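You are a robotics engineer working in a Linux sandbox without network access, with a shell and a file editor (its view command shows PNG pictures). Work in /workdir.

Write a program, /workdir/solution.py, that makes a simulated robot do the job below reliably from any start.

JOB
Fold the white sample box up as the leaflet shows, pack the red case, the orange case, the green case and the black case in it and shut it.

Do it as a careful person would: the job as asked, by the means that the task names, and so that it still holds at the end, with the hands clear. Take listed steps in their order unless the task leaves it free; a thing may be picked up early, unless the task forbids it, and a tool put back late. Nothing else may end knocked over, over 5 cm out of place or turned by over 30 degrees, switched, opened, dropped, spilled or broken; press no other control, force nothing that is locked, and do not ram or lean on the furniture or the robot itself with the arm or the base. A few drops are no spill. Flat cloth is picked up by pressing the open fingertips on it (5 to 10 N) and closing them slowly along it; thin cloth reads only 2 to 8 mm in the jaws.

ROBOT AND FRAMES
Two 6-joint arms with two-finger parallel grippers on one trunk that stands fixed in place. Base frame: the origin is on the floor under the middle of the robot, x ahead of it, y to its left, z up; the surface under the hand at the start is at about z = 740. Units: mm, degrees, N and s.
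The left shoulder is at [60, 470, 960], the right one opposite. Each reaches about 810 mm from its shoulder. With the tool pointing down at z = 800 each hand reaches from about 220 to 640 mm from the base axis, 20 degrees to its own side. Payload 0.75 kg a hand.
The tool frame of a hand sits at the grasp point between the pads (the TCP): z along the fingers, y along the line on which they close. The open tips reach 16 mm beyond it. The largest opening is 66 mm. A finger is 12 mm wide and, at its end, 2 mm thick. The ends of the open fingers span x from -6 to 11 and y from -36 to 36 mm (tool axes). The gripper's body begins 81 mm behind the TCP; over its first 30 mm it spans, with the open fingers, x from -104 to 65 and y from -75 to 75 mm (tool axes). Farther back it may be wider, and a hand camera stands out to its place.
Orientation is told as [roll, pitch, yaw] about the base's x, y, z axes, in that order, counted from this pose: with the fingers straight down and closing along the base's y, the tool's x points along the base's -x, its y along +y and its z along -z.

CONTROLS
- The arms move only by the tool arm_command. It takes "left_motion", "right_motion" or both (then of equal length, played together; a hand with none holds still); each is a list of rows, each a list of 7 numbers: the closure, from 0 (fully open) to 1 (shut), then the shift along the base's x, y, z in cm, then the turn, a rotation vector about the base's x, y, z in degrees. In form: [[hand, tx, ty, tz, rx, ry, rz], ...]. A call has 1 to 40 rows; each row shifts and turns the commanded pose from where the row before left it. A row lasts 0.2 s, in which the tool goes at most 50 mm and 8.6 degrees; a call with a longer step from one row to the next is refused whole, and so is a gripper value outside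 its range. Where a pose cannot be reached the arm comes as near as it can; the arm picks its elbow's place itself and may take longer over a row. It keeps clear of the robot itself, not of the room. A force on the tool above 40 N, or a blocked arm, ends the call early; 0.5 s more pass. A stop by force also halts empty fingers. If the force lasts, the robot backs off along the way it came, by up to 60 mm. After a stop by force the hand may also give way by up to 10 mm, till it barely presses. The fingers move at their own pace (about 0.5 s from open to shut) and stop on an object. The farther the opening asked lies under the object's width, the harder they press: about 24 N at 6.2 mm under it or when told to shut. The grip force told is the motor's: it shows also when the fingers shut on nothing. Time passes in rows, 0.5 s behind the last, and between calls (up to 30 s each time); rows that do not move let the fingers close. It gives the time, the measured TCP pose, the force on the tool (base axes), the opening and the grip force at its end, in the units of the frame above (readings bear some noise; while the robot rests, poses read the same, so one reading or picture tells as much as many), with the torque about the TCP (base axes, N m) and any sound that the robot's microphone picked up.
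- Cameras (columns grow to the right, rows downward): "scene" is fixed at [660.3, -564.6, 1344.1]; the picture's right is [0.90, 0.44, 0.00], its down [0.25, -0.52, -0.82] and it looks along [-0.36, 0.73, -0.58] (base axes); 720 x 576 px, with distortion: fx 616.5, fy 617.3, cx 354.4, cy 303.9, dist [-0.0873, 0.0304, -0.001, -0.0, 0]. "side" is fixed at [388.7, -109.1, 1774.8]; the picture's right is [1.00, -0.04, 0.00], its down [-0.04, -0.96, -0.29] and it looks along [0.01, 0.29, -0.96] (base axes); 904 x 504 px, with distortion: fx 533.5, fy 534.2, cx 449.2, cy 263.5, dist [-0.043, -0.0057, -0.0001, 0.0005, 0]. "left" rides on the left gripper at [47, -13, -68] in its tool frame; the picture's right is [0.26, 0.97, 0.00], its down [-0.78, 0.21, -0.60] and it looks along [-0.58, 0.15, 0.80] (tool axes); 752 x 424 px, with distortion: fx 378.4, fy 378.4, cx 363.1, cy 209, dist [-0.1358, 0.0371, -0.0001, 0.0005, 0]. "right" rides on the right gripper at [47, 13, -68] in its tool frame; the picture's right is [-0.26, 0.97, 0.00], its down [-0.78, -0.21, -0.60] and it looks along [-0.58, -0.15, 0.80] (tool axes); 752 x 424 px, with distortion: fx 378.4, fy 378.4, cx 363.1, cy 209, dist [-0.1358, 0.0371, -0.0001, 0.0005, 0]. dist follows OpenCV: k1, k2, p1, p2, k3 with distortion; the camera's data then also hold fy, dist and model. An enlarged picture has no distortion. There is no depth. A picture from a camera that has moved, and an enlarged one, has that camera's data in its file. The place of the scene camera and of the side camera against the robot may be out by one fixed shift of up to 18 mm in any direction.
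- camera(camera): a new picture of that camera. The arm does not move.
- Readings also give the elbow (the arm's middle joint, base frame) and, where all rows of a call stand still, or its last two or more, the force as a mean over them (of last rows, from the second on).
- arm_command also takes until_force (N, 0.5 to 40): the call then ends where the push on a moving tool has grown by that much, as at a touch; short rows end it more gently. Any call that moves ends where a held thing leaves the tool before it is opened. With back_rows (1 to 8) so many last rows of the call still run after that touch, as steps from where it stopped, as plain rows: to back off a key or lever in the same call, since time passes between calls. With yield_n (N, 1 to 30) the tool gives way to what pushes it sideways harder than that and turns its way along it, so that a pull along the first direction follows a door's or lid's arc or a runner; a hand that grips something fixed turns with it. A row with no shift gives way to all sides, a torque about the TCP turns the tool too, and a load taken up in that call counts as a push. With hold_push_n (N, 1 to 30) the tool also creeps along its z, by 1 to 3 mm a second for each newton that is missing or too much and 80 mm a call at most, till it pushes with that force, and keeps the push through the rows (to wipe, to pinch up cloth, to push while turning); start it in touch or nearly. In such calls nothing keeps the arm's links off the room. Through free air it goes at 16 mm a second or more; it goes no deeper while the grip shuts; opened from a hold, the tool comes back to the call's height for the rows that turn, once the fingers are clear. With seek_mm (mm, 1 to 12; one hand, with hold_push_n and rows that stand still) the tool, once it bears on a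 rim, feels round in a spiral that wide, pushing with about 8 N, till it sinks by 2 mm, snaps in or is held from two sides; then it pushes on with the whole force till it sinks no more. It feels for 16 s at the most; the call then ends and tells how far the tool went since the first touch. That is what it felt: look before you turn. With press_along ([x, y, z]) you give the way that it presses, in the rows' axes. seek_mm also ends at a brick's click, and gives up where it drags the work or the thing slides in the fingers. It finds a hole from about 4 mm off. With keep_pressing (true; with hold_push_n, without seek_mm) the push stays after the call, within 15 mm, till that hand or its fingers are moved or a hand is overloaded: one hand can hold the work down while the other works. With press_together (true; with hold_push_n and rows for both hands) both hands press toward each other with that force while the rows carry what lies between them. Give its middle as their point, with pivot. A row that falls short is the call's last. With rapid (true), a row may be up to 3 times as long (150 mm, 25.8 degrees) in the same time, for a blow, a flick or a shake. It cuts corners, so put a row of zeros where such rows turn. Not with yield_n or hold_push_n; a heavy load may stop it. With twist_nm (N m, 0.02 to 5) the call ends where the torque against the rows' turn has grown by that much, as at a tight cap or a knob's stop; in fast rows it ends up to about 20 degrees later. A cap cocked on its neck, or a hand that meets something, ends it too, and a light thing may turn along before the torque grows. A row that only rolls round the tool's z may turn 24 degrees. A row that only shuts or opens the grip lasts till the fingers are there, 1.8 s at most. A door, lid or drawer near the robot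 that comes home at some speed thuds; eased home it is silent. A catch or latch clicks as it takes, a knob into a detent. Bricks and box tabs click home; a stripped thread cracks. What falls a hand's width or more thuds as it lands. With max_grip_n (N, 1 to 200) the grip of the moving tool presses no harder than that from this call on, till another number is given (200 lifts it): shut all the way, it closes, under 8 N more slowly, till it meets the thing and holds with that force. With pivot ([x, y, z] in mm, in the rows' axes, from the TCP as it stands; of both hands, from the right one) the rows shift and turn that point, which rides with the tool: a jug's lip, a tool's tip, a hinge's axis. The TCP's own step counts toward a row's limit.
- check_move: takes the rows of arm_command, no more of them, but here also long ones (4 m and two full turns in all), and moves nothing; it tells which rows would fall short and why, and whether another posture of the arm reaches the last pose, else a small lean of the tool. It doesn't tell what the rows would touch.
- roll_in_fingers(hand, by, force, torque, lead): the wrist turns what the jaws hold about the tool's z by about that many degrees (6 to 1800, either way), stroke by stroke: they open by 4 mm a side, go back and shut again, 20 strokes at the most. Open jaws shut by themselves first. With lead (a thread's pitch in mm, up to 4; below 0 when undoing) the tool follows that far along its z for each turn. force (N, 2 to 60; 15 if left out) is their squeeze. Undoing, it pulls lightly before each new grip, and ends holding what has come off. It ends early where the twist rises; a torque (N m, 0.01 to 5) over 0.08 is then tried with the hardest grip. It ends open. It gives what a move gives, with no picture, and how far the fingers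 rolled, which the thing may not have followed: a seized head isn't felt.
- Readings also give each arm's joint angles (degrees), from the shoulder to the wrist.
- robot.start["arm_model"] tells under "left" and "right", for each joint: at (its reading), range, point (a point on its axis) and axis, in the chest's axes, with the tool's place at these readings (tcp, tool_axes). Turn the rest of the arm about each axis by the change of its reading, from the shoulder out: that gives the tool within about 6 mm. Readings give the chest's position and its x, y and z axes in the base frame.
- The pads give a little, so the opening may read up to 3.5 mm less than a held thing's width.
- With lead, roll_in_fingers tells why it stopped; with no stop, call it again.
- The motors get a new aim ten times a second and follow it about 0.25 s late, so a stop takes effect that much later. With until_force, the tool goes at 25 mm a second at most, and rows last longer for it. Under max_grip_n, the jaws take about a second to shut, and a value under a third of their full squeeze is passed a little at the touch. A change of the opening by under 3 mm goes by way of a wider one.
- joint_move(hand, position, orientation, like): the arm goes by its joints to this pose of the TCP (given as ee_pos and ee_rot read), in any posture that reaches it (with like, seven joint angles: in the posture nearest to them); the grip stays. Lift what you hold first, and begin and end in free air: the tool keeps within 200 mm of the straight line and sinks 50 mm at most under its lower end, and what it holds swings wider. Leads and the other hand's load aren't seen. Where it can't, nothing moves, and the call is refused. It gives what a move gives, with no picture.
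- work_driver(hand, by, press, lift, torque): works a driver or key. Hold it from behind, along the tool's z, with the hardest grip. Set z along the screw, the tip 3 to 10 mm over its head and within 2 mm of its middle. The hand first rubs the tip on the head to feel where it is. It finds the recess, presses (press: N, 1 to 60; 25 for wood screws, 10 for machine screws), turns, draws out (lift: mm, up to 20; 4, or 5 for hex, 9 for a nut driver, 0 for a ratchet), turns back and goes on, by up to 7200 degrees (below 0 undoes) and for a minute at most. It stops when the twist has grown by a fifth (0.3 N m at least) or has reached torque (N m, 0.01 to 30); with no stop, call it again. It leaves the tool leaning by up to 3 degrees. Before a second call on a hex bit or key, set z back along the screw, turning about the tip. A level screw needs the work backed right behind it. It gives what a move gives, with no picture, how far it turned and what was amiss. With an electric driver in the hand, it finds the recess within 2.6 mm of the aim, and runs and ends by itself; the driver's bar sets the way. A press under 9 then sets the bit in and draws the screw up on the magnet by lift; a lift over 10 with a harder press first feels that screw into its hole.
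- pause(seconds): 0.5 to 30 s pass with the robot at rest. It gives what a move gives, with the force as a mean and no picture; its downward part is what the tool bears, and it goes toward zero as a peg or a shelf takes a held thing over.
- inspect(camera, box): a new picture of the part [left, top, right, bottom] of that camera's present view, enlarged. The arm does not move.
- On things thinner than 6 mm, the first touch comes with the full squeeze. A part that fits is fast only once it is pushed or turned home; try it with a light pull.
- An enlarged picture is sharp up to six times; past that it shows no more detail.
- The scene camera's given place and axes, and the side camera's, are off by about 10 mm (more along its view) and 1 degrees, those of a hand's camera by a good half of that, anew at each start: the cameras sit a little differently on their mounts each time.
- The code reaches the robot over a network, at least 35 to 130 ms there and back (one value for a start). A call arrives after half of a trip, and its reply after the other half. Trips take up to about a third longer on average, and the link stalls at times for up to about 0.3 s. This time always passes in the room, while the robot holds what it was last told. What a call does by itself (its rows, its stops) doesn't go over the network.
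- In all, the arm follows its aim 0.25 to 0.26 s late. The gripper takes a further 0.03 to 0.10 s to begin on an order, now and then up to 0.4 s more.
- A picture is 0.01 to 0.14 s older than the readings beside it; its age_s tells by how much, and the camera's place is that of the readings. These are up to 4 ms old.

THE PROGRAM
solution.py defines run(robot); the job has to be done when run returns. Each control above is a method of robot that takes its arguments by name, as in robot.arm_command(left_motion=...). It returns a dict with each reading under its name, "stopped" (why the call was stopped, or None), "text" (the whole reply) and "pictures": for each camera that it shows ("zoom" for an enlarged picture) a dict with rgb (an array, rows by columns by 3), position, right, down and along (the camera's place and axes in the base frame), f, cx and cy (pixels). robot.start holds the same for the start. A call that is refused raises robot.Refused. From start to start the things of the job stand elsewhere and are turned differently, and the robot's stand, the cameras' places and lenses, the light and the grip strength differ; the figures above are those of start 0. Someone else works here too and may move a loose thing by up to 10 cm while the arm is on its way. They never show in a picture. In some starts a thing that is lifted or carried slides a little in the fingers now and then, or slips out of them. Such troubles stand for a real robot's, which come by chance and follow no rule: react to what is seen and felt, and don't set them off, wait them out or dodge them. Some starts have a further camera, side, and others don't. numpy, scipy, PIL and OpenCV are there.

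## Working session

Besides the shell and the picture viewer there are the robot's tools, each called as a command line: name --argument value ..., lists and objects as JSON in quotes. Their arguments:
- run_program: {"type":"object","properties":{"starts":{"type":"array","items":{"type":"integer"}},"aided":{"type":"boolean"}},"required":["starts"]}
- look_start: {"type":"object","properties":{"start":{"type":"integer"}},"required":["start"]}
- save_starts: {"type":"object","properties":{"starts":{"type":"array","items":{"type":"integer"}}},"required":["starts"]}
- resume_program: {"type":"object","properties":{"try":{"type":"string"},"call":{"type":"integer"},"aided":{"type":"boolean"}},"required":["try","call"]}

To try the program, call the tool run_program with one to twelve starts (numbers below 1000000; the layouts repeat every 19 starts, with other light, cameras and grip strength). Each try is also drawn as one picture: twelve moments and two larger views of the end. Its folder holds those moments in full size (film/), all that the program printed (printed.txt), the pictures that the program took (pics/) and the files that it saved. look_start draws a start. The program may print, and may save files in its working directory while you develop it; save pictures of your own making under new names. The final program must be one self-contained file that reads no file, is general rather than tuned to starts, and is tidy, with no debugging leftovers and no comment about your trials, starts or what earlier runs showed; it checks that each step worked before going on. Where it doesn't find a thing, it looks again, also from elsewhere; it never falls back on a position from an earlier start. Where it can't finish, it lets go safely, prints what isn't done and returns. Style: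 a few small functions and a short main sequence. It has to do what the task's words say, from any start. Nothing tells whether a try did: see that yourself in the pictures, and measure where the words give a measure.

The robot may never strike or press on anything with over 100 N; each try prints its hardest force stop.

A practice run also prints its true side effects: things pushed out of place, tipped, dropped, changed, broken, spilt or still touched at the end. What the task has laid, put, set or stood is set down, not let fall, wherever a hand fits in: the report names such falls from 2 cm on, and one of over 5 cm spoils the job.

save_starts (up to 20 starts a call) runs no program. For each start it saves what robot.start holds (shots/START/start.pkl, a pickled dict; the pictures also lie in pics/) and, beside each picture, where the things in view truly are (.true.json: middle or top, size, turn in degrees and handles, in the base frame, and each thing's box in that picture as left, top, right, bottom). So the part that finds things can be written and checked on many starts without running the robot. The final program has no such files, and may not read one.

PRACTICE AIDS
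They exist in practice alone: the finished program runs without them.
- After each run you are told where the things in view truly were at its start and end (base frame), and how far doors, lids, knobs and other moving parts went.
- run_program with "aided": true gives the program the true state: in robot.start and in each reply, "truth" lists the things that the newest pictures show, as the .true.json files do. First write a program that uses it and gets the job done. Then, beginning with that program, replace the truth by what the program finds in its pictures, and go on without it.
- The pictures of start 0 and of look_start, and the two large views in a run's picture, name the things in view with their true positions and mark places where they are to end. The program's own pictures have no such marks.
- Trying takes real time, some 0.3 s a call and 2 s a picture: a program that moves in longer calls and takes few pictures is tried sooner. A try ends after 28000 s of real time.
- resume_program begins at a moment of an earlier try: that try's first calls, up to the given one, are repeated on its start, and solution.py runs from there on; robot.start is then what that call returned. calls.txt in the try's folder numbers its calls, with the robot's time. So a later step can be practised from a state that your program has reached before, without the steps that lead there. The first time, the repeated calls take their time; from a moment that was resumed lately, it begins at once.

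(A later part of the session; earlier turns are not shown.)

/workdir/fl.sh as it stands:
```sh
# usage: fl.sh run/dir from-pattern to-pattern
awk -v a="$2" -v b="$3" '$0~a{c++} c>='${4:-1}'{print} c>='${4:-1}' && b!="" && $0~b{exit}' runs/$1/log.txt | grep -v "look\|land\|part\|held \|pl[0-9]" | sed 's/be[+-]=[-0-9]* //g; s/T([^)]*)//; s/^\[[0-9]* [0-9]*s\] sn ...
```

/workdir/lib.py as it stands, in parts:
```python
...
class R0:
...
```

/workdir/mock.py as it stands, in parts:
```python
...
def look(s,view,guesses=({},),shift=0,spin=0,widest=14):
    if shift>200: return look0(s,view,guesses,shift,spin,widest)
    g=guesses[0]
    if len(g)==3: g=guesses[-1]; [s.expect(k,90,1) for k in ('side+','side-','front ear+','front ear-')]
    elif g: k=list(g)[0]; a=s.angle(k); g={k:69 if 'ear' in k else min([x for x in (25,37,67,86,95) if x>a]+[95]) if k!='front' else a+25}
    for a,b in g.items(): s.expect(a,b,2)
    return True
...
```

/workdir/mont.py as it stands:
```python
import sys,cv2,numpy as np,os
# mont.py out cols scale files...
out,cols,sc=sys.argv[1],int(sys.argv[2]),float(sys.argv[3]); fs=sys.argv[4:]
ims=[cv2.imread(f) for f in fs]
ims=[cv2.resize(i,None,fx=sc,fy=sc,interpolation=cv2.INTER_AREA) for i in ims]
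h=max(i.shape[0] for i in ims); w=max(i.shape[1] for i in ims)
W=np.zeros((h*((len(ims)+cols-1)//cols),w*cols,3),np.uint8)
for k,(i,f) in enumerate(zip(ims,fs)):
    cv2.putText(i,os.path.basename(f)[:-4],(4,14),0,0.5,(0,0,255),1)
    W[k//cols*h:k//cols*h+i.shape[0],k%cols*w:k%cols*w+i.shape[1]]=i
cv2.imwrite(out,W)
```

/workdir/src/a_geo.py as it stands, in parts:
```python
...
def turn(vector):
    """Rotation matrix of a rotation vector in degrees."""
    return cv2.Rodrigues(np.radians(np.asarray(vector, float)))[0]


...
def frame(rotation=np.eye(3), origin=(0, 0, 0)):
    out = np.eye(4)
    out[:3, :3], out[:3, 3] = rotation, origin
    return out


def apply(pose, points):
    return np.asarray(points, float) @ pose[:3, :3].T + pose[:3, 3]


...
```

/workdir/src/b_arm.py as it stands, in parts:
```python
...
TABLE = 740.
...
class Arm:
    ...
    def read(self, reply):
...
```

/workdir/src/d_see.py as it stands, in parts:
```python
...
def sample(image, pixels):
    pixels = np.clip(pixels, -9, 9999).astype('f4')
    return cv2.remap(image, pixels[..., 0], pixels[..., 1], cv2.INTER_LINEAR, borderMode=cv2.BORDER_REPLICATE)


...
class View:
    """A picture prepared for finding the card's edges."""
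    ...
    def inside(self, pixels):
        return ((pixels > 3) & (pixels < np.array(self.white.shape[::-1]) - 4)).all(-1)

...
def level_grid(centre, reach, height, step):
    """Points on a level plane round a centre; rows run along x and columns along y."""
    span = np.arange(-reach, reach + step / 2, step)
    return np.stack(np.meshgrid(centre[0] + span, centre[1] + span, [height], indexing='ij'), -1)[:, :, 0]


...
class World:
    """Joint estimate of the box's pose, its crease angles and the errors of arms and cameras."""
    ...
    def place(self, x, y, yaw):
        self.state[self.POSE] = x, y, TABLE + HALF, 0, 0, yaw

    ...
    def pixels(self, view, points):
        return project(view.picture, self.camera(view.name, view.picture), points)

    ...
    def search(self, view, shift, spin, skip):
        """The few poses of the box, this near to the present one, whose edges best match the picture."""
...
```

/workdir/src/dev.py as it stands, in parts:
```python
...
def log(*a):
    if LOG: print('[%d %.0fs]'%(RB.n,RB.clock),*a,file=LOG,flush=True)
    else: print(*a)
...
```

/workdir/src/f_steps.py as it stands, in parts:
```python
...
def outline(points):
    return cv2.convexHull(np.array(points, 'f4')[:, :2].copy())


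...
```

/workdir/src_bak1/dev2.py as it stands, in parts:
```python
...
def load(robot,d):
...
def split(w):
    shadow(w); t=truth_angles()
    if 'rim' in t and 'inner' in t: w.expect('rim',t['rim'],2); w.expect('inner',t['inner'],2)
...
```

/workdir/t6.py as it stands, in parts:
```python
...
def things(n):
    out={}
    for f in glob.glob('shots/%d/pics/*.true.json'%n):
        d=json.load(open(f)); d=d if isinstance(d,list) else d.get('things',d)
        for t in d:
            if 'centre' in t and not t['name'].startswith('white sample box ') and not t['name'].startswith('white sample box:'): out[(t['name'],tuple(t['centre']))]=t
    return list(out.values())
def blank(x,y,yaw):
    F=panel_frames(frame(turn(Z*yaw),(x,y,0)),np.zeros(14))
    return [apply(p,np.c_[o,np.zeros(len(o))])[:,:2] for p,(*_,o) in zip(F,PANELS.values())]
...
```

View /workdir/v/m.png

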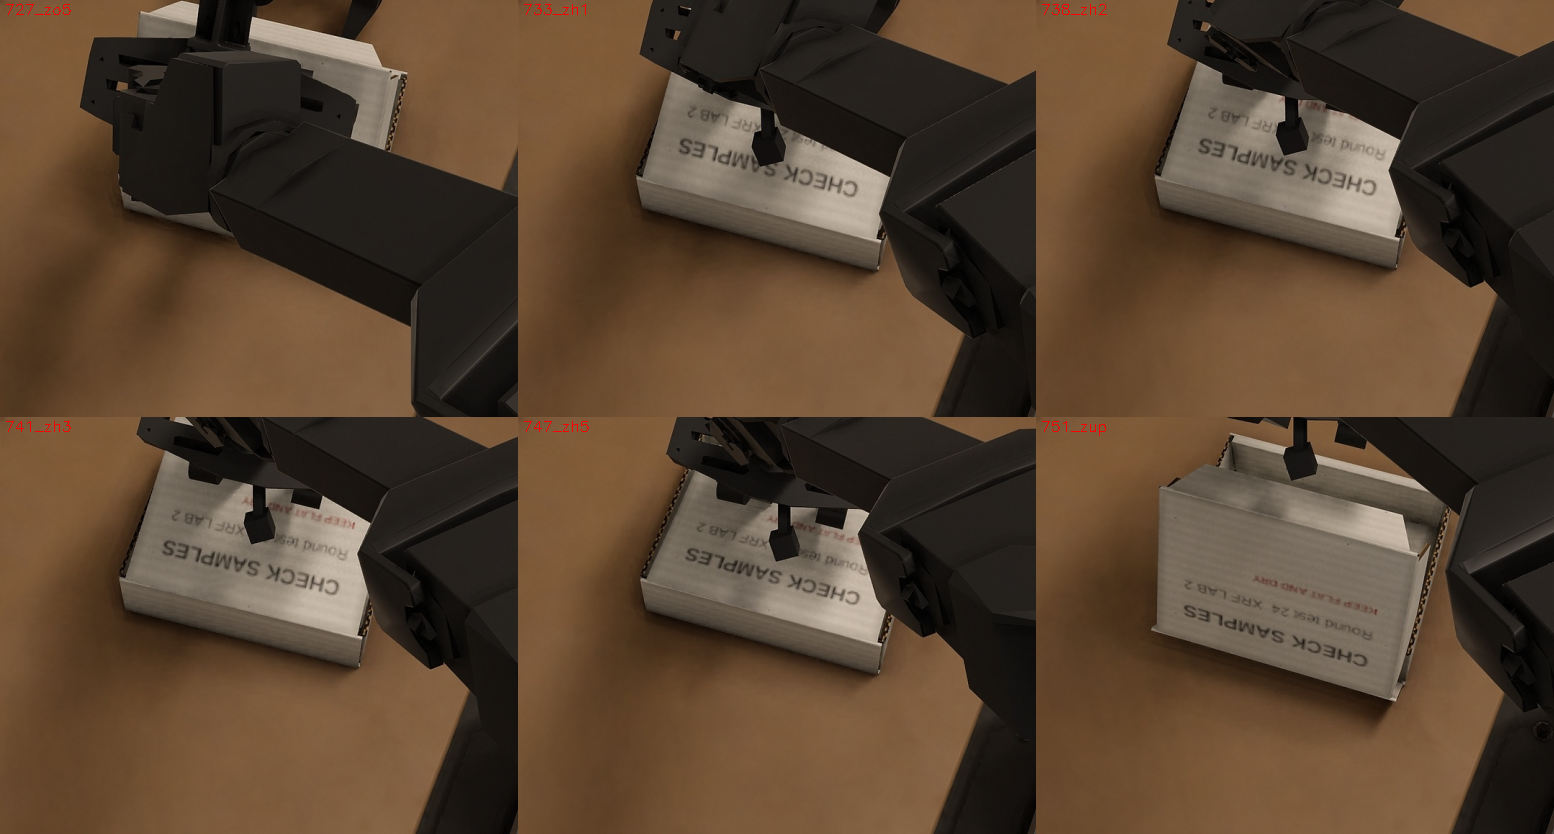

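```bash
cd /workdir && cat > st.py <<'EOF'
import re,sys,glob
for d in sorted(glob.glob('runs/%s_start*'%sys.argv[1])):
    L=open(d+'/log.txt').read().split('\n'); out={}; cur=None
    for l in L:
        m=re.search(r'\] fold (\S+) (\S+) (\S+)',l)
        if m: cur=m[1]; out.setdefault(cur,[]).append(m[2]+('' if m[3]=='1' else "'")); continue
        if re.search(r'\] (ear|station|carry|anchor) ',l): cur=None
        if cur:
            m=re.search(r'land \[ *(\S+) +(\S+) +(\S+) *\] in \S+ \[(.*)\]',l)
            if m and abs(int(out[cur][-1].strip("'")))<8: out[cur][-1]+='(z%.0f f%.0f)'%(float(m[3]),float(m[4].split()[2]))
            if 'FAIL' in l: out[cur][-1]+='X'
    print(d[9:])
    for k,v in out.items(): print('   ',k,' '.join(v[:12]))
EOF
python3 st.py 070
```

```text
start40
    side+ 0(z2 f21) -0(z4 f24) 1(z1 f19) 24 54
    side- 0'(z3 f20) 1'(z5 f25) 1'(z1 f20) 25' 52'
    rim 0(z2 f21) 10
start42
    side- 0'(z3 f22) 1'(z5 f26) 1'(z2 f21) 1'(z6 f29) 1'(z1 f18) 0'(z3 f23) 0'(z5 f28) 1'(z2 f20) 25' 55'
    side+ 0(z2 f22) 0(z4 f22) -0(z1 f18) 26X 50
    rim 0'(z2 f18) 10'
    wing+ 0(z2 f19) -0(z3 f24) 17 60
    wing- 0'(z3 f27) -1'(z5 f36) -1'(z1 f20) 0'X 0'(z1 f24) -0'(z3 f34) 0'X -0'(z1 f28) -1'X -2'(z1 f18) -1'(z2 f32) -0'X
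start45
    side+ 0(z3 f22) 1(z5 f25) 1(z1 f18) 0(z6 f30) 0(z1 f18) 1(z3 f21) 1(z4 f22) 2(z1 f18) 28 62
    side- 0'(z3 f19) 3'(z3 f22) 4'(z0 f16) 31' 66'
    rim 0(z3 f21) 6(z0 f19)
    wing+ 0(z3 f23) 8 44
    wing- 0'(z2 f27) 1'(z4 f30) 1'(z1 f21) 1'X 1'(z0 f20) 2'(z3 f31) 2'X 1'(z1 f17) 2'X 1'(z1 f23) 1'(z3 f32) 1'X
start48
    side- 0'(z6 f30) 0'(z5 f28) 0'(z2 f22) 1'(z8 f34) 1'(z1 f17) 0'(z3 f26) 0'(z5 f33) 0'(z2 f26) 1'(z7 f37) 2'(z1 f21) 28' 60'
    side+ 0(z2 f18) 18 44X 77
    rim 0'(z1 f18) 10'
    wing+ 0(z2 f20) 23 81
    wing- 0'X -1'X 2'(z2 f30) -4'X 3'(z1 f27) -4'(z4 f36) -1'X -0'(z2 f31) -5'X -4'(z1 f23) 0'(z4 f32) 1'X
start49
    side- 0'(z3 f26) 1'(z5 f25) 1'(z2 f20) 0'(z6 f33) 0'(z1 f16) 1'(z3 f25) 1'(z5 f26) 1'(z1 f21) 0'(z6 f28) 1'(z1 f20) 4'(z2 f23) 5'(z2 f21)
    side+ 0(z1 f19) 24 44
    rim 0'(z2 f18)
    wing+ 0(z3 f23) 17 57
    wing- 0'(z4 f27) -0'(z4 f32) 0'(z0 f19) -0'X -0'(z1 f16) 1'(z3 f31) 0'X 0'(z1 f25) -0'X -0'(z1 f17) 1'(z2 f30) 0'(z5 f35)
start51
    side- 0'(z3 f25) 0'(z5 f36) 1'(z2 f20) 27' 58'
    side+ 0(z4 f24) 19 49
    rim 0'(z3 f21) 11'
    wing+ 0(z4 f23) -0(z4 f23) 0(z1 f19) 17 56 83
    wing- 0'(z4 f34) 2'X 1'(z2 f33) -0'X -3'(z2 f30) 5'(z2 f25) 36'
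    flap 0(z5 f34) 1X 4(z2 f24) 4(z4 f31) 15 57 85
start52
    side- 0'(z3 f24) 2'(z5 f33) 1'(z1 f21)X 26' 57'
    side+ 0(z4 f19) 18X 40
    rim 0'(z3 f21) 1'(z4 f22) 1'(z1 f20)
start56
    side- 0'(z3 f24) 0'(z5 f31) 0'(z1 f20) 9' 39'
    side+ 0(z3 f26) 10 31 65
    rim 0'(z1 f19)
```

```bash
cd /workdir && cat > st2.py <<'EOF'
import re,sys,glob
rows=[]
for d in sorted(sum((glob.glob('runs/%s_start*'%a) for a in sys.argv[1:]),[])):
    L=open(d+'/log.txt').read().split('\n'); cur=None; cnt={}
    for l in L:
        m=re.search(r'\] fold (\S+) (\S+) (\S+)',l)
        if m:
            k=cnt[m[1]]=cnt.get(m[1],-1)+1
            cur=dict(d=d[14:],n=m[1],rest=int(m[2]),k=k,t=''); rows.append(cur); continue
        if re.search(r'\] (ear|station|carry|anchor) ',l): cur=None
        if cur:
            m=re.search(r'land \[ *(\S+) +(\S+) +(\S+) *\] in (\S+) \[(.*)\]',l)
            if m: cur['t']+=' y%+.1f z%s f%s'%(float(m[2])+float(m[4]),m[3],m[5].split()[2]); cur['in']=float(m[4])
            m=re.search(r'held inside (\S+) w (\S+) sq (\S+)',l)
            if m: cur['t']+=' | d%+.1f sq%s'%(float(m[1])-cur['in'],m[3]); cur['in']=float(m[1])
            m=re.search(r'part (\S+) \[ *(\S+) +(\S+) +(\S+) *\] w (\S+)/(\S+) sq (\S+)',l)
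            if m: cur['t']+=' | y%+.1f w%+.1f sq%s'%(float(m[3])+cur['in'],float(m[5])-float(m[6]),m[7])
            key={'side+':'s\+','side-':'s-','wing+':'w\+','wing-':'w-','flap':'flap','rim':'rim'}[cur['n']]
            if 'look' in l and 'res' not in cur:
                m=re.search(r'\| T.* '+key+r'=(\S+)',l); cur['res']=int(m[1]) if m else 0
B=[(-1.5,-3,0,-4.5,1.5)]
for b in range(5):
    for r in sorted([r for r in rows if r['rest']<3 and r['k']%5==b and r['t'] and r['n']!='rim'],key=lambda r:r['n']):
        if b in(0,2,4): print(B[0][b],r['d'],r['n'],r['t'],'->',r.get('res'))
EOF
python3 st2.py 070 2>/dev/null
```

```text
-1.5 51 flap  y+0.2 z4.6 f34. | d-6.0 sq6 | y+4.4 w-10.4 sq0 -> 0
-1.5 40 side+  y+1.6 z2.2 f21. | d-4.9 sq3 | y+3.1 w-10.6 sq0 -> 0
-1.5 42 side+  y+2.4 z2.4 f22. | d-6.0 sq6 | y-0.7 w-11.2 sq0 -> 0
-1.5 45 side+  y+1.4 z3.3 f22. | d-5.3 sq3 | y+0.1 w-9.3 sq0 -> 1
-1.5 45 side+  y+0.4 z3.2 f21. | d-5.8 sq3 | y+2.0 w-10.6 sq0 -> 1
-1.5 48 side+  y-1.3 z2.3 f18. | d-6.0 sq3 | y-0.6 w-11.1 sq0 -> 18
-1.5 49 side+  y+0.3 z1.4 f19. | d-5.7 sq7 | y-0.1 w-4.7 sq7 -> 24
-1.5 51 side+  y+0.7 z4. f24. | d-6.0 sq6 | y-0.6 w-5.9 sq6 -> 21
-1.5 52 side+  y-0.7 z3.5 f19. | d-3.9 sq5 | y-2.8 w-7.3 sq0 -> 19
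-1.5 56 side+  y+0.1 z3. f26. | d-6.0 sq2 | y+2.8 w-13.3 sq0 -> 4
-1.5 40 side-  y+2.0 z2.8 f20. | d-6.0 sq2 | y+0.7 w-12.0 sq0 -> 1
-1.5 42 side-  y+0.6 z3. f22. | d-5.3 sq4 | y-0.1 w-10.4 sq0 -> 0
-1.5 42 side-  y+1.1 z3.2 f23. | d-4.3 sq4 | y+1.1 w-10.4 sq0 -> 0
-1.5 45 side-  y-0.2 z2.7 f19. | d-6.0 sq5 | y-1.9 w-7.1 sq0 -> 3
-1.5 48 side-  y+1.0 z6.1 f30. | d-5.2 sq2 | y+0.1 w-10.2 sq0 -> 0
-1.5 48 side-  y+0.8 z3.4 f26. | d-4.2 sq4 | y-0.5 w-10.7 sq0 -> 0
-1.5 49 side-  y+2.0 z2.6 f26. | d-4.4 sq3 | y+3.3 w-11.2 sq0 -> 1
-1.5 49 side-  y+1.7 z3.3 f25. | d-5.7 sq3 | y+2.9 w-11.4 sq0 -> 0
-1.5 51 side-  y+0.4 z3.4 f25. | d-6.0 sq6 | y+4.4 w-12.8 sq0 -> 0
-1.5 52 side-  y+0.3 z2.9 f24. | d-6.0 sq1 | y+1.4 w-11.3 sq0 -> 1
-1.5 56 side-  y+1.4 z2.9 f24. | d-6.0 sq4 | y+3.5 w-11.7 sq0 -> 0
-1.5 42 wing+  y+1.6 z1.8 f19. | d-4.6 sq5 | y-0.1 w-10.9 sq0 -> 0
-1.5 45 wing+  y+0.5 z3.4 f23. | d-5.6 sq5 | y-0.1 w-9.2 sq0 -> 10
-1.5 48 wing+  y-0.4 z2. f20. | d-3.9 sq6 | y-3.2 w-11.2 sq0 -> 18
-1.5 49 wing+  y+0.6 z3.1 f23. | d-5.7 sq4 | y+0.5 w-7.8 sq0 -> 18
-1.5 51 wing+  y+1.2 z4.3 f23. | d-5.5 sq6 | y-1.3 w-10.1 sq0 -> 1
-1.5 42 wing-  y+0.1 z2.9 f27. | d-6.0 sq4 | y+3.5 w-11.9 sq0 -> 0
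-1.5 42 wing-  y+1.0 z2.6 f34. | d-5.6 sq5 | y+3.7 w-10.4 sq0 -> 1
-1.5 42 wing-  y+1.1 z2.4 f32. | d-5.3 sq5 | y+2.8 w-10.8 sq0 -> 1
-1.5 42 wing-  y-0.6 z2.8 f19. | d-6.0 sq3 | y-3.3 w-11.1 sq0 -> 1
-1.5 45 wing-  y-0.4 z2.2 f27. | d-6.0 sq4 | y+1.5 w-12.1 sq0 -> 0
-1.5 45 wing-  y+0.2 z2.8 f31. | d-4.9 sq3 | y+1.1 w-10.2 sq0 -> 1
-1.5 45 wing-  y+0.5 z3.1 f32. | d-6.0 sq5 | y+2.6 w-8.0 sq0 -> 0
-1.5 45 wing-  y+0.5 z3. f32. | d-2.9 sq4 | y+2.0 w-5.9 sq0 -> 1
-1.5 48 wing-  y+2.2 z3.8 f36. | d-6.0 sq3 | y+4.4 w-8.4 sq0 -> 1
-1.5 48 wing-  y-0.2 z4.1 f32. | d-6.0 sq4 | y+0.2 w-11.1 sq0 -> 0
-1.5 49 wing-  y+0.2 z3.5 f27. | d-5.4 sq2 | y+0.9 w-8.4 sq0 -> 0
-1.5 49 wing-  y+0.7 z2.8 f31. | d-6.0 sq2 | y+3.0 w-11.3 sq0 -> 1
-1.5 49 wing-  y+0.5 z2.3 f30. | d-6.0 sq6 | y+3.2 w-9.4 sq0 -> 0
-1.5 49 wing-  y+0.1 z2.9 f32. | d-4.9 sq3 | y+2.7 w-8.7 sq0 -> 0
-1.5 51 wing-  y-0.3 z4.3 f34. | d-6.0 sq5 | y+2.1 w-12.1 sq0 -> 1
0 40 side+  y+2.0 z0.8 f19. | d-4.5 sq6 | y+2.1 w-4.7 sq5 -> 24
0 42 side+  y+0.4 z0.8 f18. | d-1.5 sq5 | y-0.4 w-4.2 sq6 -> 26
0 45 side+  y+0.4 z1.3 f18. | d+0.4 sq6 | y+0.2 w-11.1 sq0 -> 0
0 45 side+  y+1.3 z1.1 f18. | d-1.6 sq8 | y-2.2 w-2.5 sq6 -> 28
0 40 side-  y+1.4 z1. f20. | d-4.7 sq8 | y+0.4 w-3.6 sq6 -> 25
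0 42 side-  y+0.6 z1.6 f21. | d+2.6 sq6 | y+0.1 w-10.6 sq0 -> 1
0 42 side-  y+1.0 z1.6 f20. | d-4.9 sq9 | y+0.5 w-4.0 sq5 -> 25
0 48 side-  y+0.3 z1.5 f22. | d-1.9 sq7 | y-0.1 w-9.9 sq0 -> 1
0 48 side-  y+1.7 z1.8 f26. | d-1.1 sq7 | y-0.8 w-7.0 sq0 -> 0
0 49 side-  y+1.8 z1.5 f20. | d-0.4 sq6 | y+0.4 w-7.6 sq0 -> 0
0 49 side-  y+1.0 z1.4 f21. | d-0.5 sq7 | y+0.7 w-7.9 sq0 -> 0
0 51 side-  y+0.5 z1.7 f20. | d-2.1 sq10 | y-0.1 w-2.3 sq5 -> 27
0 52 side-  y+1.0 z1.3 f21. | d-1.6 sq6 | y+0.3 w-2.8 sq5 -> 26
0 56 side-  y-2.0 z1.1 f20. | d+0.7 sq6 | y+1.3 w-10.5 sq0 -> 9
0 51 wing+  y+1.5 z1.2 f19. | d-3.4 sq7 | y-2.3 w-5.3 sq0 -> 17
0 42 wing-  y+2.3 z0.7 f20. | d-1.2 sq1 | y+3.5 w-8.9 sq0 -> 1
0 42 wing-  y-0.6 z0.9 f28. | d-0.1 sq8 | y+3.8 w-7.6 sq0 -> 0
0 42 wing-  y-0.3 z1. f26. | d+1.0 sq6 | y+3.5 w-7.6 sq0 -> 1
0 42 wing-  y+1.9 z-0.1 f17. | d-3.8 sq8 | y+4.1 w-11.2 sq0 -> 0
0 45 wing-  y+1.9 z0.7 f21. | d-1.4 sq4 | y+2.1 w-8.9 sq0 -> 0
0 45 wing-  y+0.3 z0.6 f17. | d+3.0 sq6 | y+3.2 w-8.1 sq0 -> 1
0 45 wing-  y-0.3 z0.9 f18. | d+3.0 sq5 | y+3.9 w-8.1 sq0 -> 0
0 45 wing-  y-0.6 z1.3 f15. | d-1.8 sq6 | y+2.9 w-8.9 sq0 -> 0
0 48 wing-  y+0.8 z1.8 f30. | d+1.0 sq5 | y+2.4 w-7.6 sq0 -> 0
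0 48 wing-  y-0.6 z2.3 f31. | d-3.6 sq5 | y+3.8 w-10.2 sq0 -> 1
0 48 wing-  y-1.1 z2.4 f26. | d-6.0 sq3 | y+4.1 w-8.6 sq0 -> 0
0 48 wing-  y-1.1 z2.6 f28. | d-5.9 sq7 | y+2.9 w-10.3 sq0 -> 0
0 49 wing-  y+0.6 z0.5 f19. | d+1.0 sq7 | y+4.0 w-10.0 sq0 -> 0
0 49 wing-  y+1.2 z0.8 f25. | d-0.5 sq6 | y+3.9 w-9.3 sq0 -> 0
0 49 wing-  y+1.5 z0.9 f20. | d+2.3 sq7 | y+3.9 w-9.6 sq0 -> 1
0 49 wing-  y+1.7 z1.1 f22. | d-3.7 sq6 | y+3.5 w-9.7 sq0 -> 0
0 51 wing-  y+0.4 z2. f33. | d+0.8 sq7 | y+3.3 w-7.5 sq0 -> 0
1.5 45 side+  y+0.3 z1.1 f18. | d+0.2 sq5 | y-0.1 w-5.9 sq0 -> 1
1.5 42 side-  y-0.2 z1. f18. | d-0.8 sq7 | y-0.2 w-9.9 sq0 -> 0
1.5 48 side-  y+1.6 z1.4 f17. | d-3.4 sq6 | y+0.1 w-10.8 sq0 -> 0
1.5 48 side-  y-0.9 z0.9 f21. | d-0.7 sq9 | y-1.0 w-2.1 sq4 -> 28
1.5 49 side-  y+0.9 z0.9 f16. | d-1.2 sq6 | y-0.1 w-8.2 sq0 -> 0
1.5 49 side-  y+0.5 z0.9 f20. | d-0.6 sq6 | y+0.4 w-12.0 sq0 -> 3
1.5 42 wing-  y-1.4 z0.6 f24. | d-0.7 sq7 | y+3.1 w-9.4 sq0 -> 1
1.5 42 wing-  y-0.7 z0.6 f18. | d-1.6 sq9 | y+4.1 w-10.5 sq0 -> 1
1.5 42 wing-  y+0.3 z0.4 f12. | d-2.5 sq8 | y+2.8 w-7.3 sq0 -> 1
1.5 45 wing-  y-0.3 z0.5 f20. | d-2.5 sq8 | y+2.5 w-8.8 sq0 -> 1
1.5 45 wing-  y+0.1 z0.7 f23. | d-2.9 sq8 | y+3.3 w-9.4 sq0 -> 0
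1.5 45 wing-  y+1.0 z0.7 f20. | d-3.3 sq6 | y+2.9 w-7.8 sq0 -> 1
1.5 48 wing-  y+0.2 z1. f23. | d-2.8 sq9 | y+1.9 w-7.1 sq0 -> 0
1.5 48 wing-  y+1.3 z1.4 f22. | d-3.5 sq6 | y+4.2 w-11.1 sq0 -> 2
1.5 49 wing-  y+0.0 z1. f16. | d-0.1 sq7 | y+2.9 w-9.9 sq0 -> 1
1.5 49 wing-  y+1.7 z0.6 f17. | d-1.9 sq6 | y+2.3 w-9.9 sq0 -> 1
1.5 49 wing-  y-0.5 z0.6 f21. | d+0.3 sq7 | y+3.6 w-9.5 sq0 -> 0
1.5 51 wing-  y+0.6 z1.9 f30. | d-2.8 sq9 | y+2.9 w-7.7 sq0 -> 1
```

```bash
cd /workdir && nproc; for r in 066 067 068 069; do python3 st.py $r | grep -E "wing|flap|start" | cut -c1-150| awk '/start/{s=$1;next}{print "'$r'",s,$0}'; done; grep -h -A4 "fold wing- 0" runs/069_start*/log.txt | grep look | cut -c1-120
```

```text
2
066 start40     wing+ 0(z-1 f21) -0(z-1 f22)X -2(z3 f26) -2(z-1 f18) 7(z-1 f16) 31 77
066 start40     wing- 0'(z1 f24) 32' 76'
066 start40     flap 0(z1 f22)X 31X 36 78
066 start44     wing+ 0(z1 f20) 31 81
066 start44     wing- 0'(z2 f22) 8' 15' 24' 26' 31' 58'
066 start44     flap 0(z2 f18) 8 18 19 20 19 20 20 26 32 71
066 start56     wing+ 0(z0 f16) 27 70
066 start56     wing- 0'(z0 f22) 11' 24' 37' 73'X
066 start56     flap 0(z2 f25) 1(z4 f22) 25 78
069 start42     wing+ 0(z1 f20) 1(z1 f19) 21 78
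069 start42     wing- 0'(z1 f24) -1'(z1 f22) 10' 54' 81'
069 start42     flap 0(z-0 f22) -1(z0 f18) 10 54 81
```

```bash
cd /workdir && ls shots shots/18 shots/18/pics; python3 - <<'EOF'
import json,glob
for s in range(19):
    seen={}
    for f in glob.glob('shots/%d/**/*.true.json'%s,recursive=True):
        d=json.load(open(f)); d=d if isinstance(d,list) else d.get('things',d)
        for t in d:
            if 'box' in t['name'] and 'leaflet' not in t['name'] or t['name']=='case': continue
            seen[t['name']]=(t.get('centre',t.get('middle')),t.get('size'),t.get('yaw'))
    print(s,seen)
EOF
```

```text
shots:
0
1
10
11
12
13
14
15
16
17
18
2
3
4
5
6
7
8
9

shots/18:
pics
start.pkl

shots/18/pics:
000_left.json
000_left.png
000_left.true.json
000_right.json
000_right.png
000_right.true.json
000_scene.json
000_scene.png
000_scene.true.json
000_side.json
000_side.png
000_side.true.json
0 {'box leaflet': ([552.0, 486.0, 873.0], [420.0, 193.0, 265.0], -47.0)}
1 {}
2 {'box leaflet': ([441.0, 577.0, 873.0], [420.0, 193.0, 265.0], -51.0)}
3 {}
4 {}
5 {}
6 {}
7 {}
8 {}
9 {'box leaflet': ([498.0, 576.0, 873.0], [420.0, 193.0, 265.0], -41.0)}
10 {'box leaflet': ([622.0, 428.0, 873.0], [420.0, 193.0, 265.0], -49.0)}
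11 {}
12 {'box leaflet': ([527.0, 552.0, 873.0], [420.0, 193.0, 265.0], -40.0)}
13 {}
14 {}
15 {}
16 {}
17 {}
18 {}
```

```bash
cd /workdir && python3 mont.py v/m.png 4 0.55 $(for s in 0 1 4 6 10 11 13 14 15 16 17 18; do echo shots/$s/pics/000_scene.png; done)
```

```text
(no output)
```

View /workdir/v/m.png

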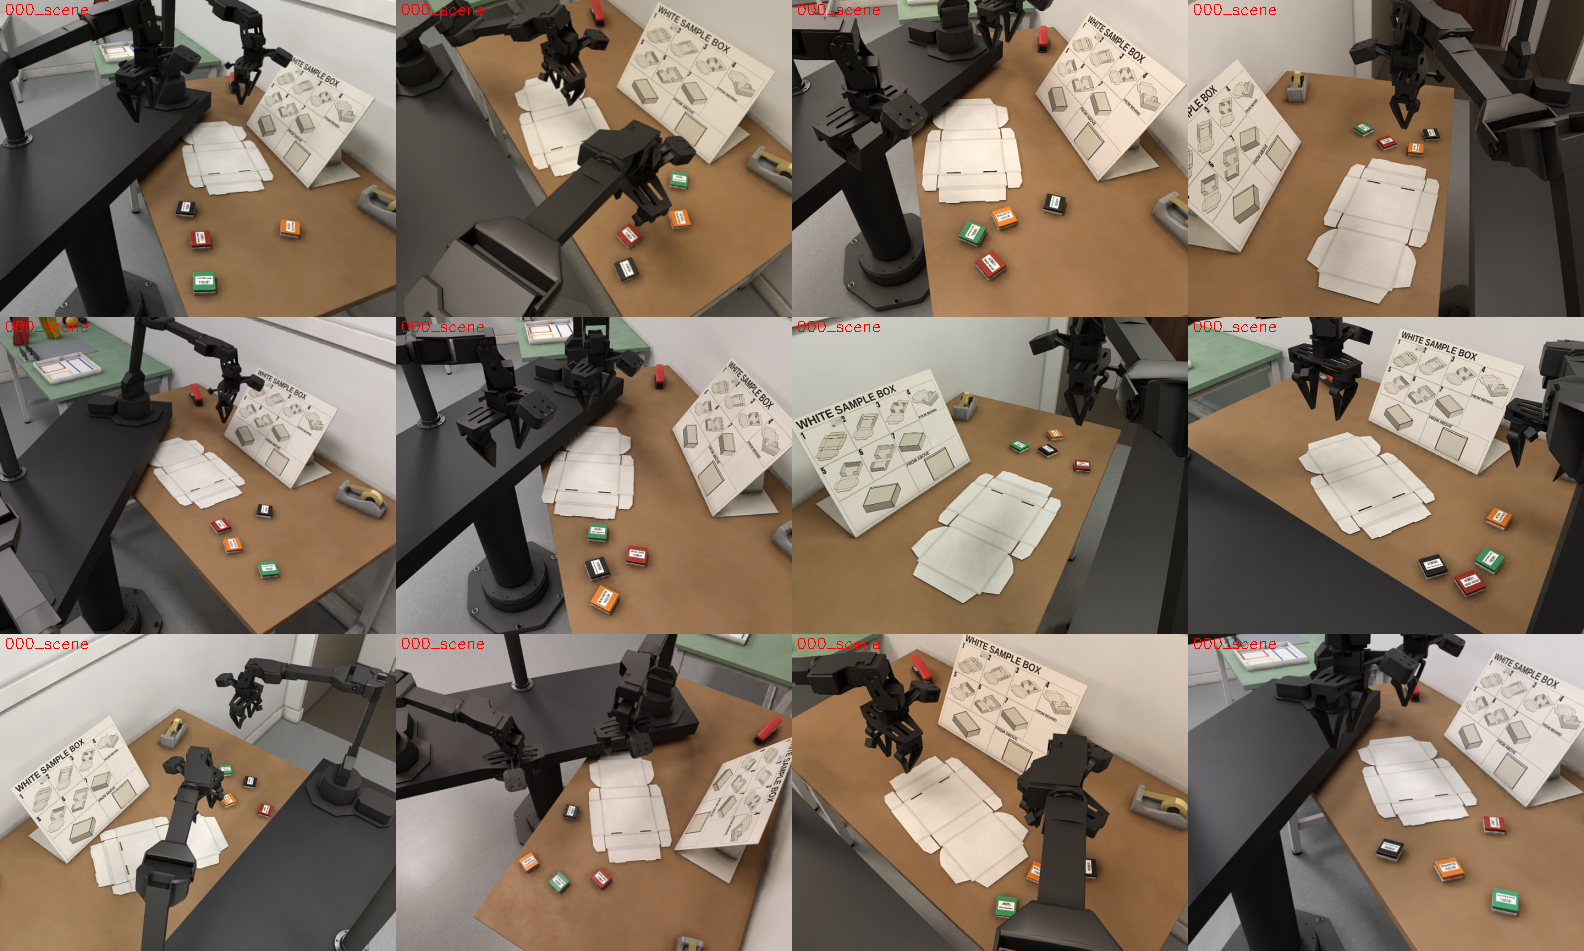

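```bash
cd /workdir && cat t6.py | head -30; cat lib.py | head -30; cat t12.py
```

```text
from lib import *
import json
def things(n):
    out={}
    for f in glob.glob('shots/%d/pics/*.true.json'%n):
        d=json.load(open(f)); d=d if isinstance(d,list) else d.get('things',d)
        for t in d:
            if 'centre' in t and not t['name'].startswith('white sample box ') and not t['name'].startswith('white sample box:'): out[(t['name'],tuple(t['centre']))]=t
    return list(out.values())
def blank(x,y,yaw):
    F=panel_frames(frame(turn(Z*yaw),(x,y,0)),np.zeros(14))
    return [apply(p,np.c_[o,np.zeros(len(o))])[:,:2] for p,(*_,o) in zip(F,PANELS.values())]
def rect(t):
    return apply(frame(turn(Z*t['yaw']),t['centre']),np.array([(1,1,0),(1,-1,0),(-1,-1,0),(-1,1,0)])*np.array(t['size'])/2)[:,:2]
if __name__=='__main__':
    ims=[]
    for n in range(19):
        im=np.full((250,380,3),255,'u1'); P=lambda p:np.c_[190-np.array(p)[:,1]/4,235-np.array(p)[:,0]/4].astype('i4')
        for v in range(-600,601,200): cv2.polylines(im,[P([(0,v),(900,v)])],0,(225,225,225)); cv2.polylines(im,[P([(v+200,-700),(v+200,700)])],0,(225,225,225))
        for s in (1,-1): cv2.circle(im,tuple(P([(60,470*s)])[0].tolist()),590//4,(255,200,200))
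        for t in things(n):
            if t['name']=='white sample box':
                for o in blank(*t['centre'][:2],t['yaw']): cv2.polylines(im,[P(o)],1,(0,0,0))
            else: cv2.polylines(im,[P(rect(t))],1,(0,0,255) if t['name']=='case' else (0,160,0),2)
        cv2.putText(im,str(n),(5,20),0,.7,(0,0,0),2); ims.append(im)
    ims.append(ims[0]*0+255)
    cv2.imwrite('v/m.png',np.vstack([np.hstack(ims[i:i+4]) for i in range(0,20,4)]))
import sys,os,pickle,numpy as np,cv2,glob
src=''.join(open(f).read() for f in sorted(glob.glob('/workdir/src/[a-k]_*.py'))+['/workdir/src/dev.py'])
exec(compile(src,'src','exec'))
class R0:
    def __init__(s,n): s.start=pickle.load(open('/workdir/shots/%d/start.pkl'%n,'rb'))
def world(n=18,x=410,y=215,yaw=35,**ang):
    w=World(R0(n)); w.place(x,y,yaw,1,1); return w
def qs(a,path):
    Q=np.array([a.joints_for(p[0]) for st in path for p in st[1]]); return Q.min(0),Q.max(0)
from t6 import *
w=World(R0(2)); L,R=w.arms.values()
for yaw in (8,12,16):
  for x,y in ((415,160),):
    b=frame(turn(Z*yaw),(x,y,TABLE+HALF)); lp=lift_path(L,b); th,ov,ho=shut_path(L,b); fw=front_way(w,b,'anchor')
    A=apply(anchor_path(flat_hinge(b,'front'),*fw[1:])[-1][0],HULL)
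    clr=lambda P:min(np.linalg.norm(A[:,None]-apply(p,HULL),axis=2).min() for p in P)
    print(yaw,x,y,'lift %.1f x%.0f'%(L.ease(lp),apply(np.linalg.inv(b),lp[0][:3,3])[0]),'cam',np.sign((np.linalg.inv(b)@lp[0])[2,0]),'shut %.1f'%L.ease([p[0] for p in th+ov+ho]),'anchor',np.array(fw).round(1),'clr %.0f %.0f'%(clr(lp),clr([p[0] for p in ov])),'stop',front_way(w,b,'stop'))
```

```bash
cd /workdir && cat > t14.py <<'EOF'
from t6 import *
ims=[]; maps=[]
for n in range(19):
    w=World(R0(n)); T=things(n); b=[t for t in T if t['name']=='white sample box'][0]
    w.place(*b['centre'][:2],b['yaw']); grid=level_grid((450,100),520,TABLE,4.); free=np.zeros(grid.shape[:2],bool); pic=None
    for name in w.misses:
        v=View(name,w.robot.start['pictures'][name]); w.look(v,shift=40,spin=6); w.state[:2]=w.state[:2]
        px=w.pixels(v,grid); rgb=sample(cv2.GaussianBlur(v.picture['rgb'],(0,0),1),px).astype('f4')*v.inside(px)[...,None]
        ch=(rgb[...,0]-rgb[...,2])/(rgb.sum(2)+20); m=(ch>.13)&(rgb.max(2)>45); free|=m
        if pic is None: pic=rgb.copy()
        else: pic[m]=rgb[m]
    im=pic[::-1,::-1,::-1].clip(0,255).astype('u1').copy(); P=lambda p:np.c_[(620-np.array(p)[:,1])/4,(970-np.array(p)[:,0])/4].astype('i4')
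    for st,c in (((415,160,7),(255,0,0)),((440,70,5),(0,255,0))):
        cv2.polylines(im,[P(outline(np.concatenate(blank(*st))[np.abs(apply(np.linalg.inv(frame(turn(Z*st[2]),(*st[:2],0))),np.c_[np.concatenate(blank(*st)),np.zeros(len(np.concatenate(blank(*st))))])[:,:2]-(0,100)).__le__((117,176)).all(1)])[:,0])],1,c)
    cv2.putText(im,str(n),(5,20),0,.7,(0,0,255),2); ims.append(cv2.resize(im,None,fx=1.2,fy=1.2))
ims.append(ims[0]*0)
cv2.imwrite('v/m.png',np.vstack([np.hstack(ims[i:i+5]) for i in range(0,20,5)]))
EOF
python3 t14.py
```

```text
(no output)
```

View /workdir/v/m.png

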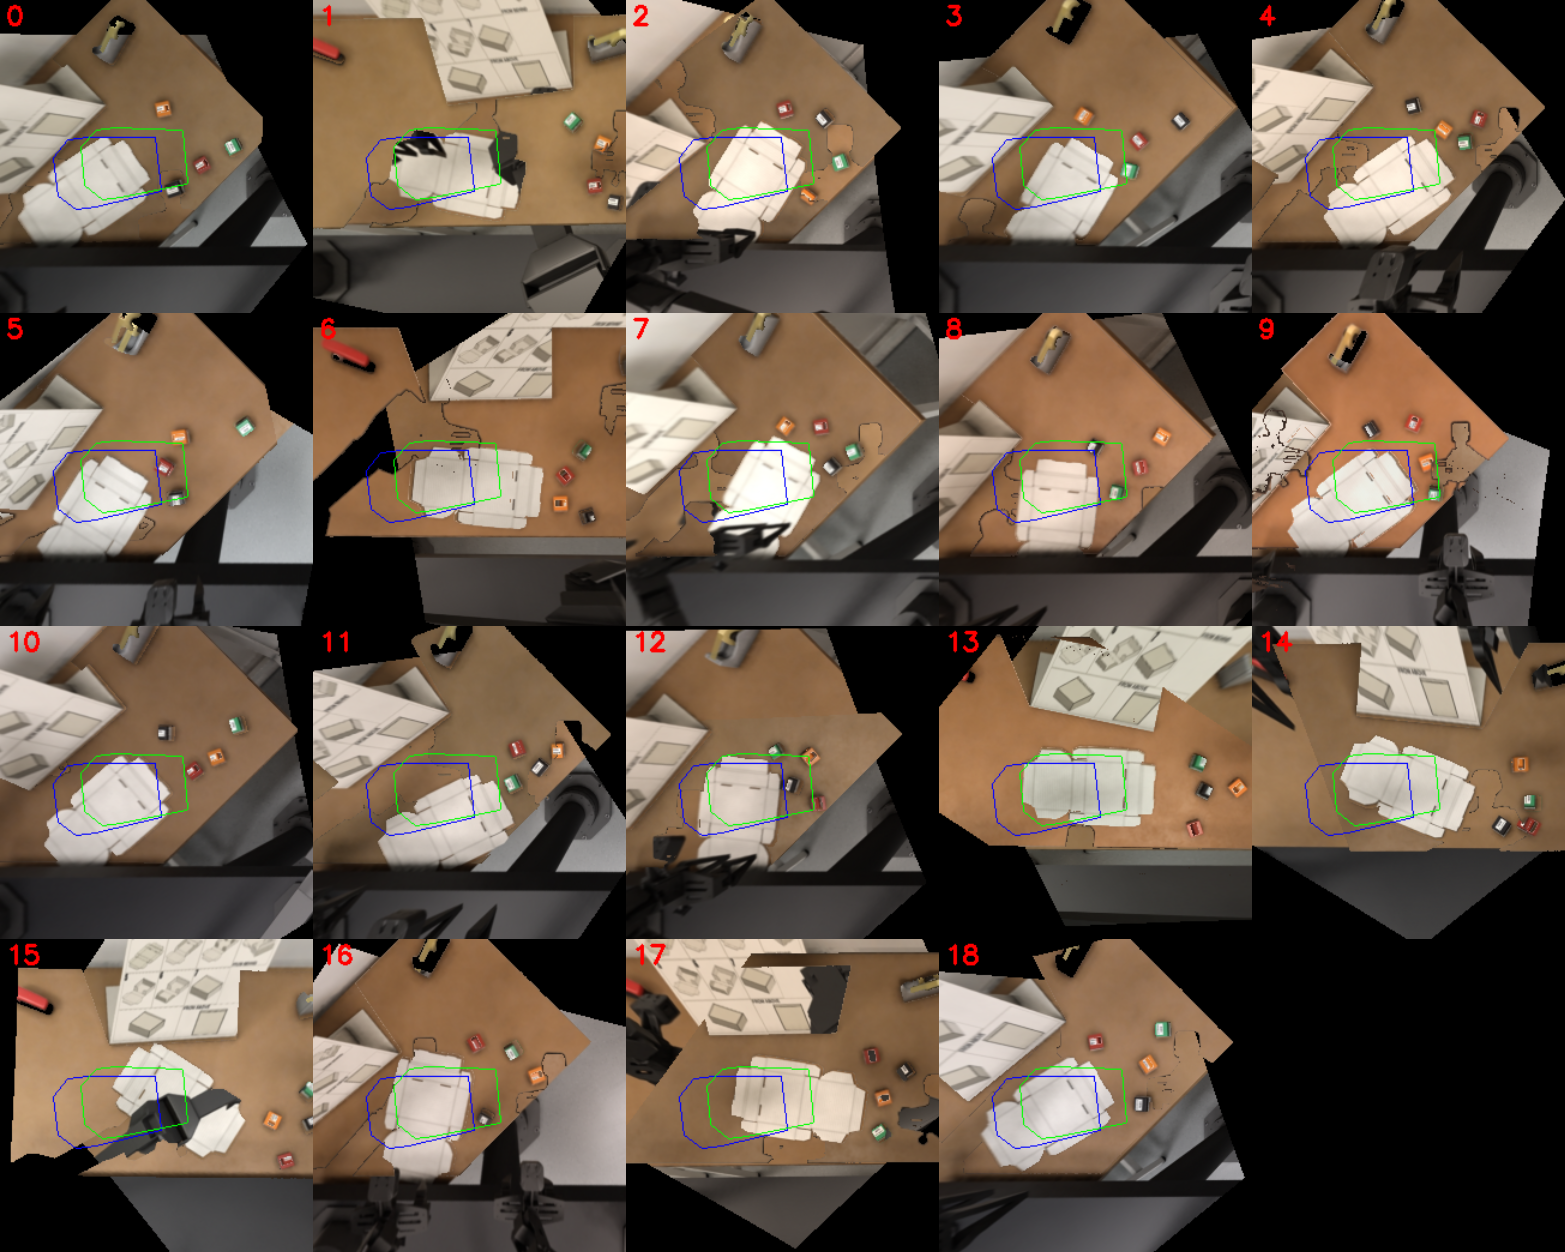

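```bash
cd /workdir && for s in 40 48; do sh fl.sh 070_start$s LOCKED "fold wing" 1 | head -24 | cut -c1-140; done
```

```text
[379 715s] LOCKED
[379 715s] carry red left [616.7 86. ] tilt 35 [510. 140.]
[386 724s] at [ 0.2 -0.5 -0.2 0.1 0.1 0. ]
[388 726s] grip 44.9 25.1
[393 733s] put 44.9 24.9 [ 1.2 -1.3 0.8]
[395 736s] carry red left [510. 140.] tilt 0 [354. 142.]
[399 741s] at [-0.2 -0.2 0.4 0.2 0. 0. ]
[401 743s] grip 45.0 28.7
[405 750s] put 45.0 28.8 [ 0. 0.1 -0.1]
[411 755s] carry orange left [329.9 5.6] tilt 0 [404.1 189. ]
[418 764s] at [-0. -0.7 -1.1 -0.3 0.1 0.2]
[420 766s] grip 36.8 0.1
[428 776s] carry orange left [379. -41.7] tilt 5 [404.2 189.1]
[428 776s] FAIL the left arm cannot reach that far
[438 785s] carry orange left [379. -41.7] tilt 5 [404.1 189.1]
[438 785s] FAIL the left arm cannot reach that far
[448 794s] carry orange left [379.2 -41.9] tilt 5 [404.2 189.1]
[448 794s] FAIL the left arm cannot reach that far
[458 803s] carry orange left [379.1 -41.9] tilt 5 [404.2 189.1]
[458 803s] FAIL the left arm cannot reach that far
[468 812s] carry orange left [379. -41.7] tilt 5 [404.2 189.1]
[468 812s] FAIL the left arm cannot reach that far
[478 821s] carry orange left [379.1 -41.7] tilt 5 [404.2 189.2]
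[478 821s] FAIL the left arm cannot reach that far
[436 880s] LOCKED
[436 880s] carry red left [487.5 -19.6] tilt 20 [345.1 142.8]
[442 892s] at [ 0.9 -1.3 -0.6 0. -0. -0.2]
[444 894s] grip 45.0 26.2
[447 899s] put 45.0 26.6 [ 2.7 -1.3 6.9]
[454 906s] carry orange right [532.7 -93.6] tilt 5 [390. 20.]
[455 909s] FAIL the right arm cannot reach that far
[465 918s] carry orange right [528.5 -94.7] tilt 5 [390. 20.]
[472 935s] at [ 0.8 -0.9 -1.8 -0. 0.1 -0.1]
[474 937s] grip 44.7 32.7
[480 954s] put 44.7 33.0 [ 1.3 -0.1 -1.3]
[482 958s] carry orange left [390. 20.] tilt 0 [401. 181.6]
[490 970s] at [ 1.9 1.9 0.2 -0.1 -0.2 0.2]
[492 972s] grip 44.7 26.3
[497 980s] put 45.0 32.9 [ 1.3 -0.1 9. ]
[504 987s] carry green right [ 633.9 -166. ] tilt 20 [390. 20.]
[511 997s] at [ 0.4 -1. 0.5 0.1 -0. -0.2]
[513 1000s] grip 44.9 26.6
[518 1007s] put 44.9 26.5 [ 2.8 -0.7 1.6]
[520 1010s] carry green left [390. 20.] tilt 0 [312.4 188.1]
[528 1022s] at [ 2.1 1.8 -1.8 0.1 -0. 0.2]
[530 1025s] grip 45.0 26.9
[535 1033s] put 45.0 26.5 [-0. 1.6 -0.9]
[542 1040s] carry black left [608. 72.5] tilt 30 [510. 140.]
```

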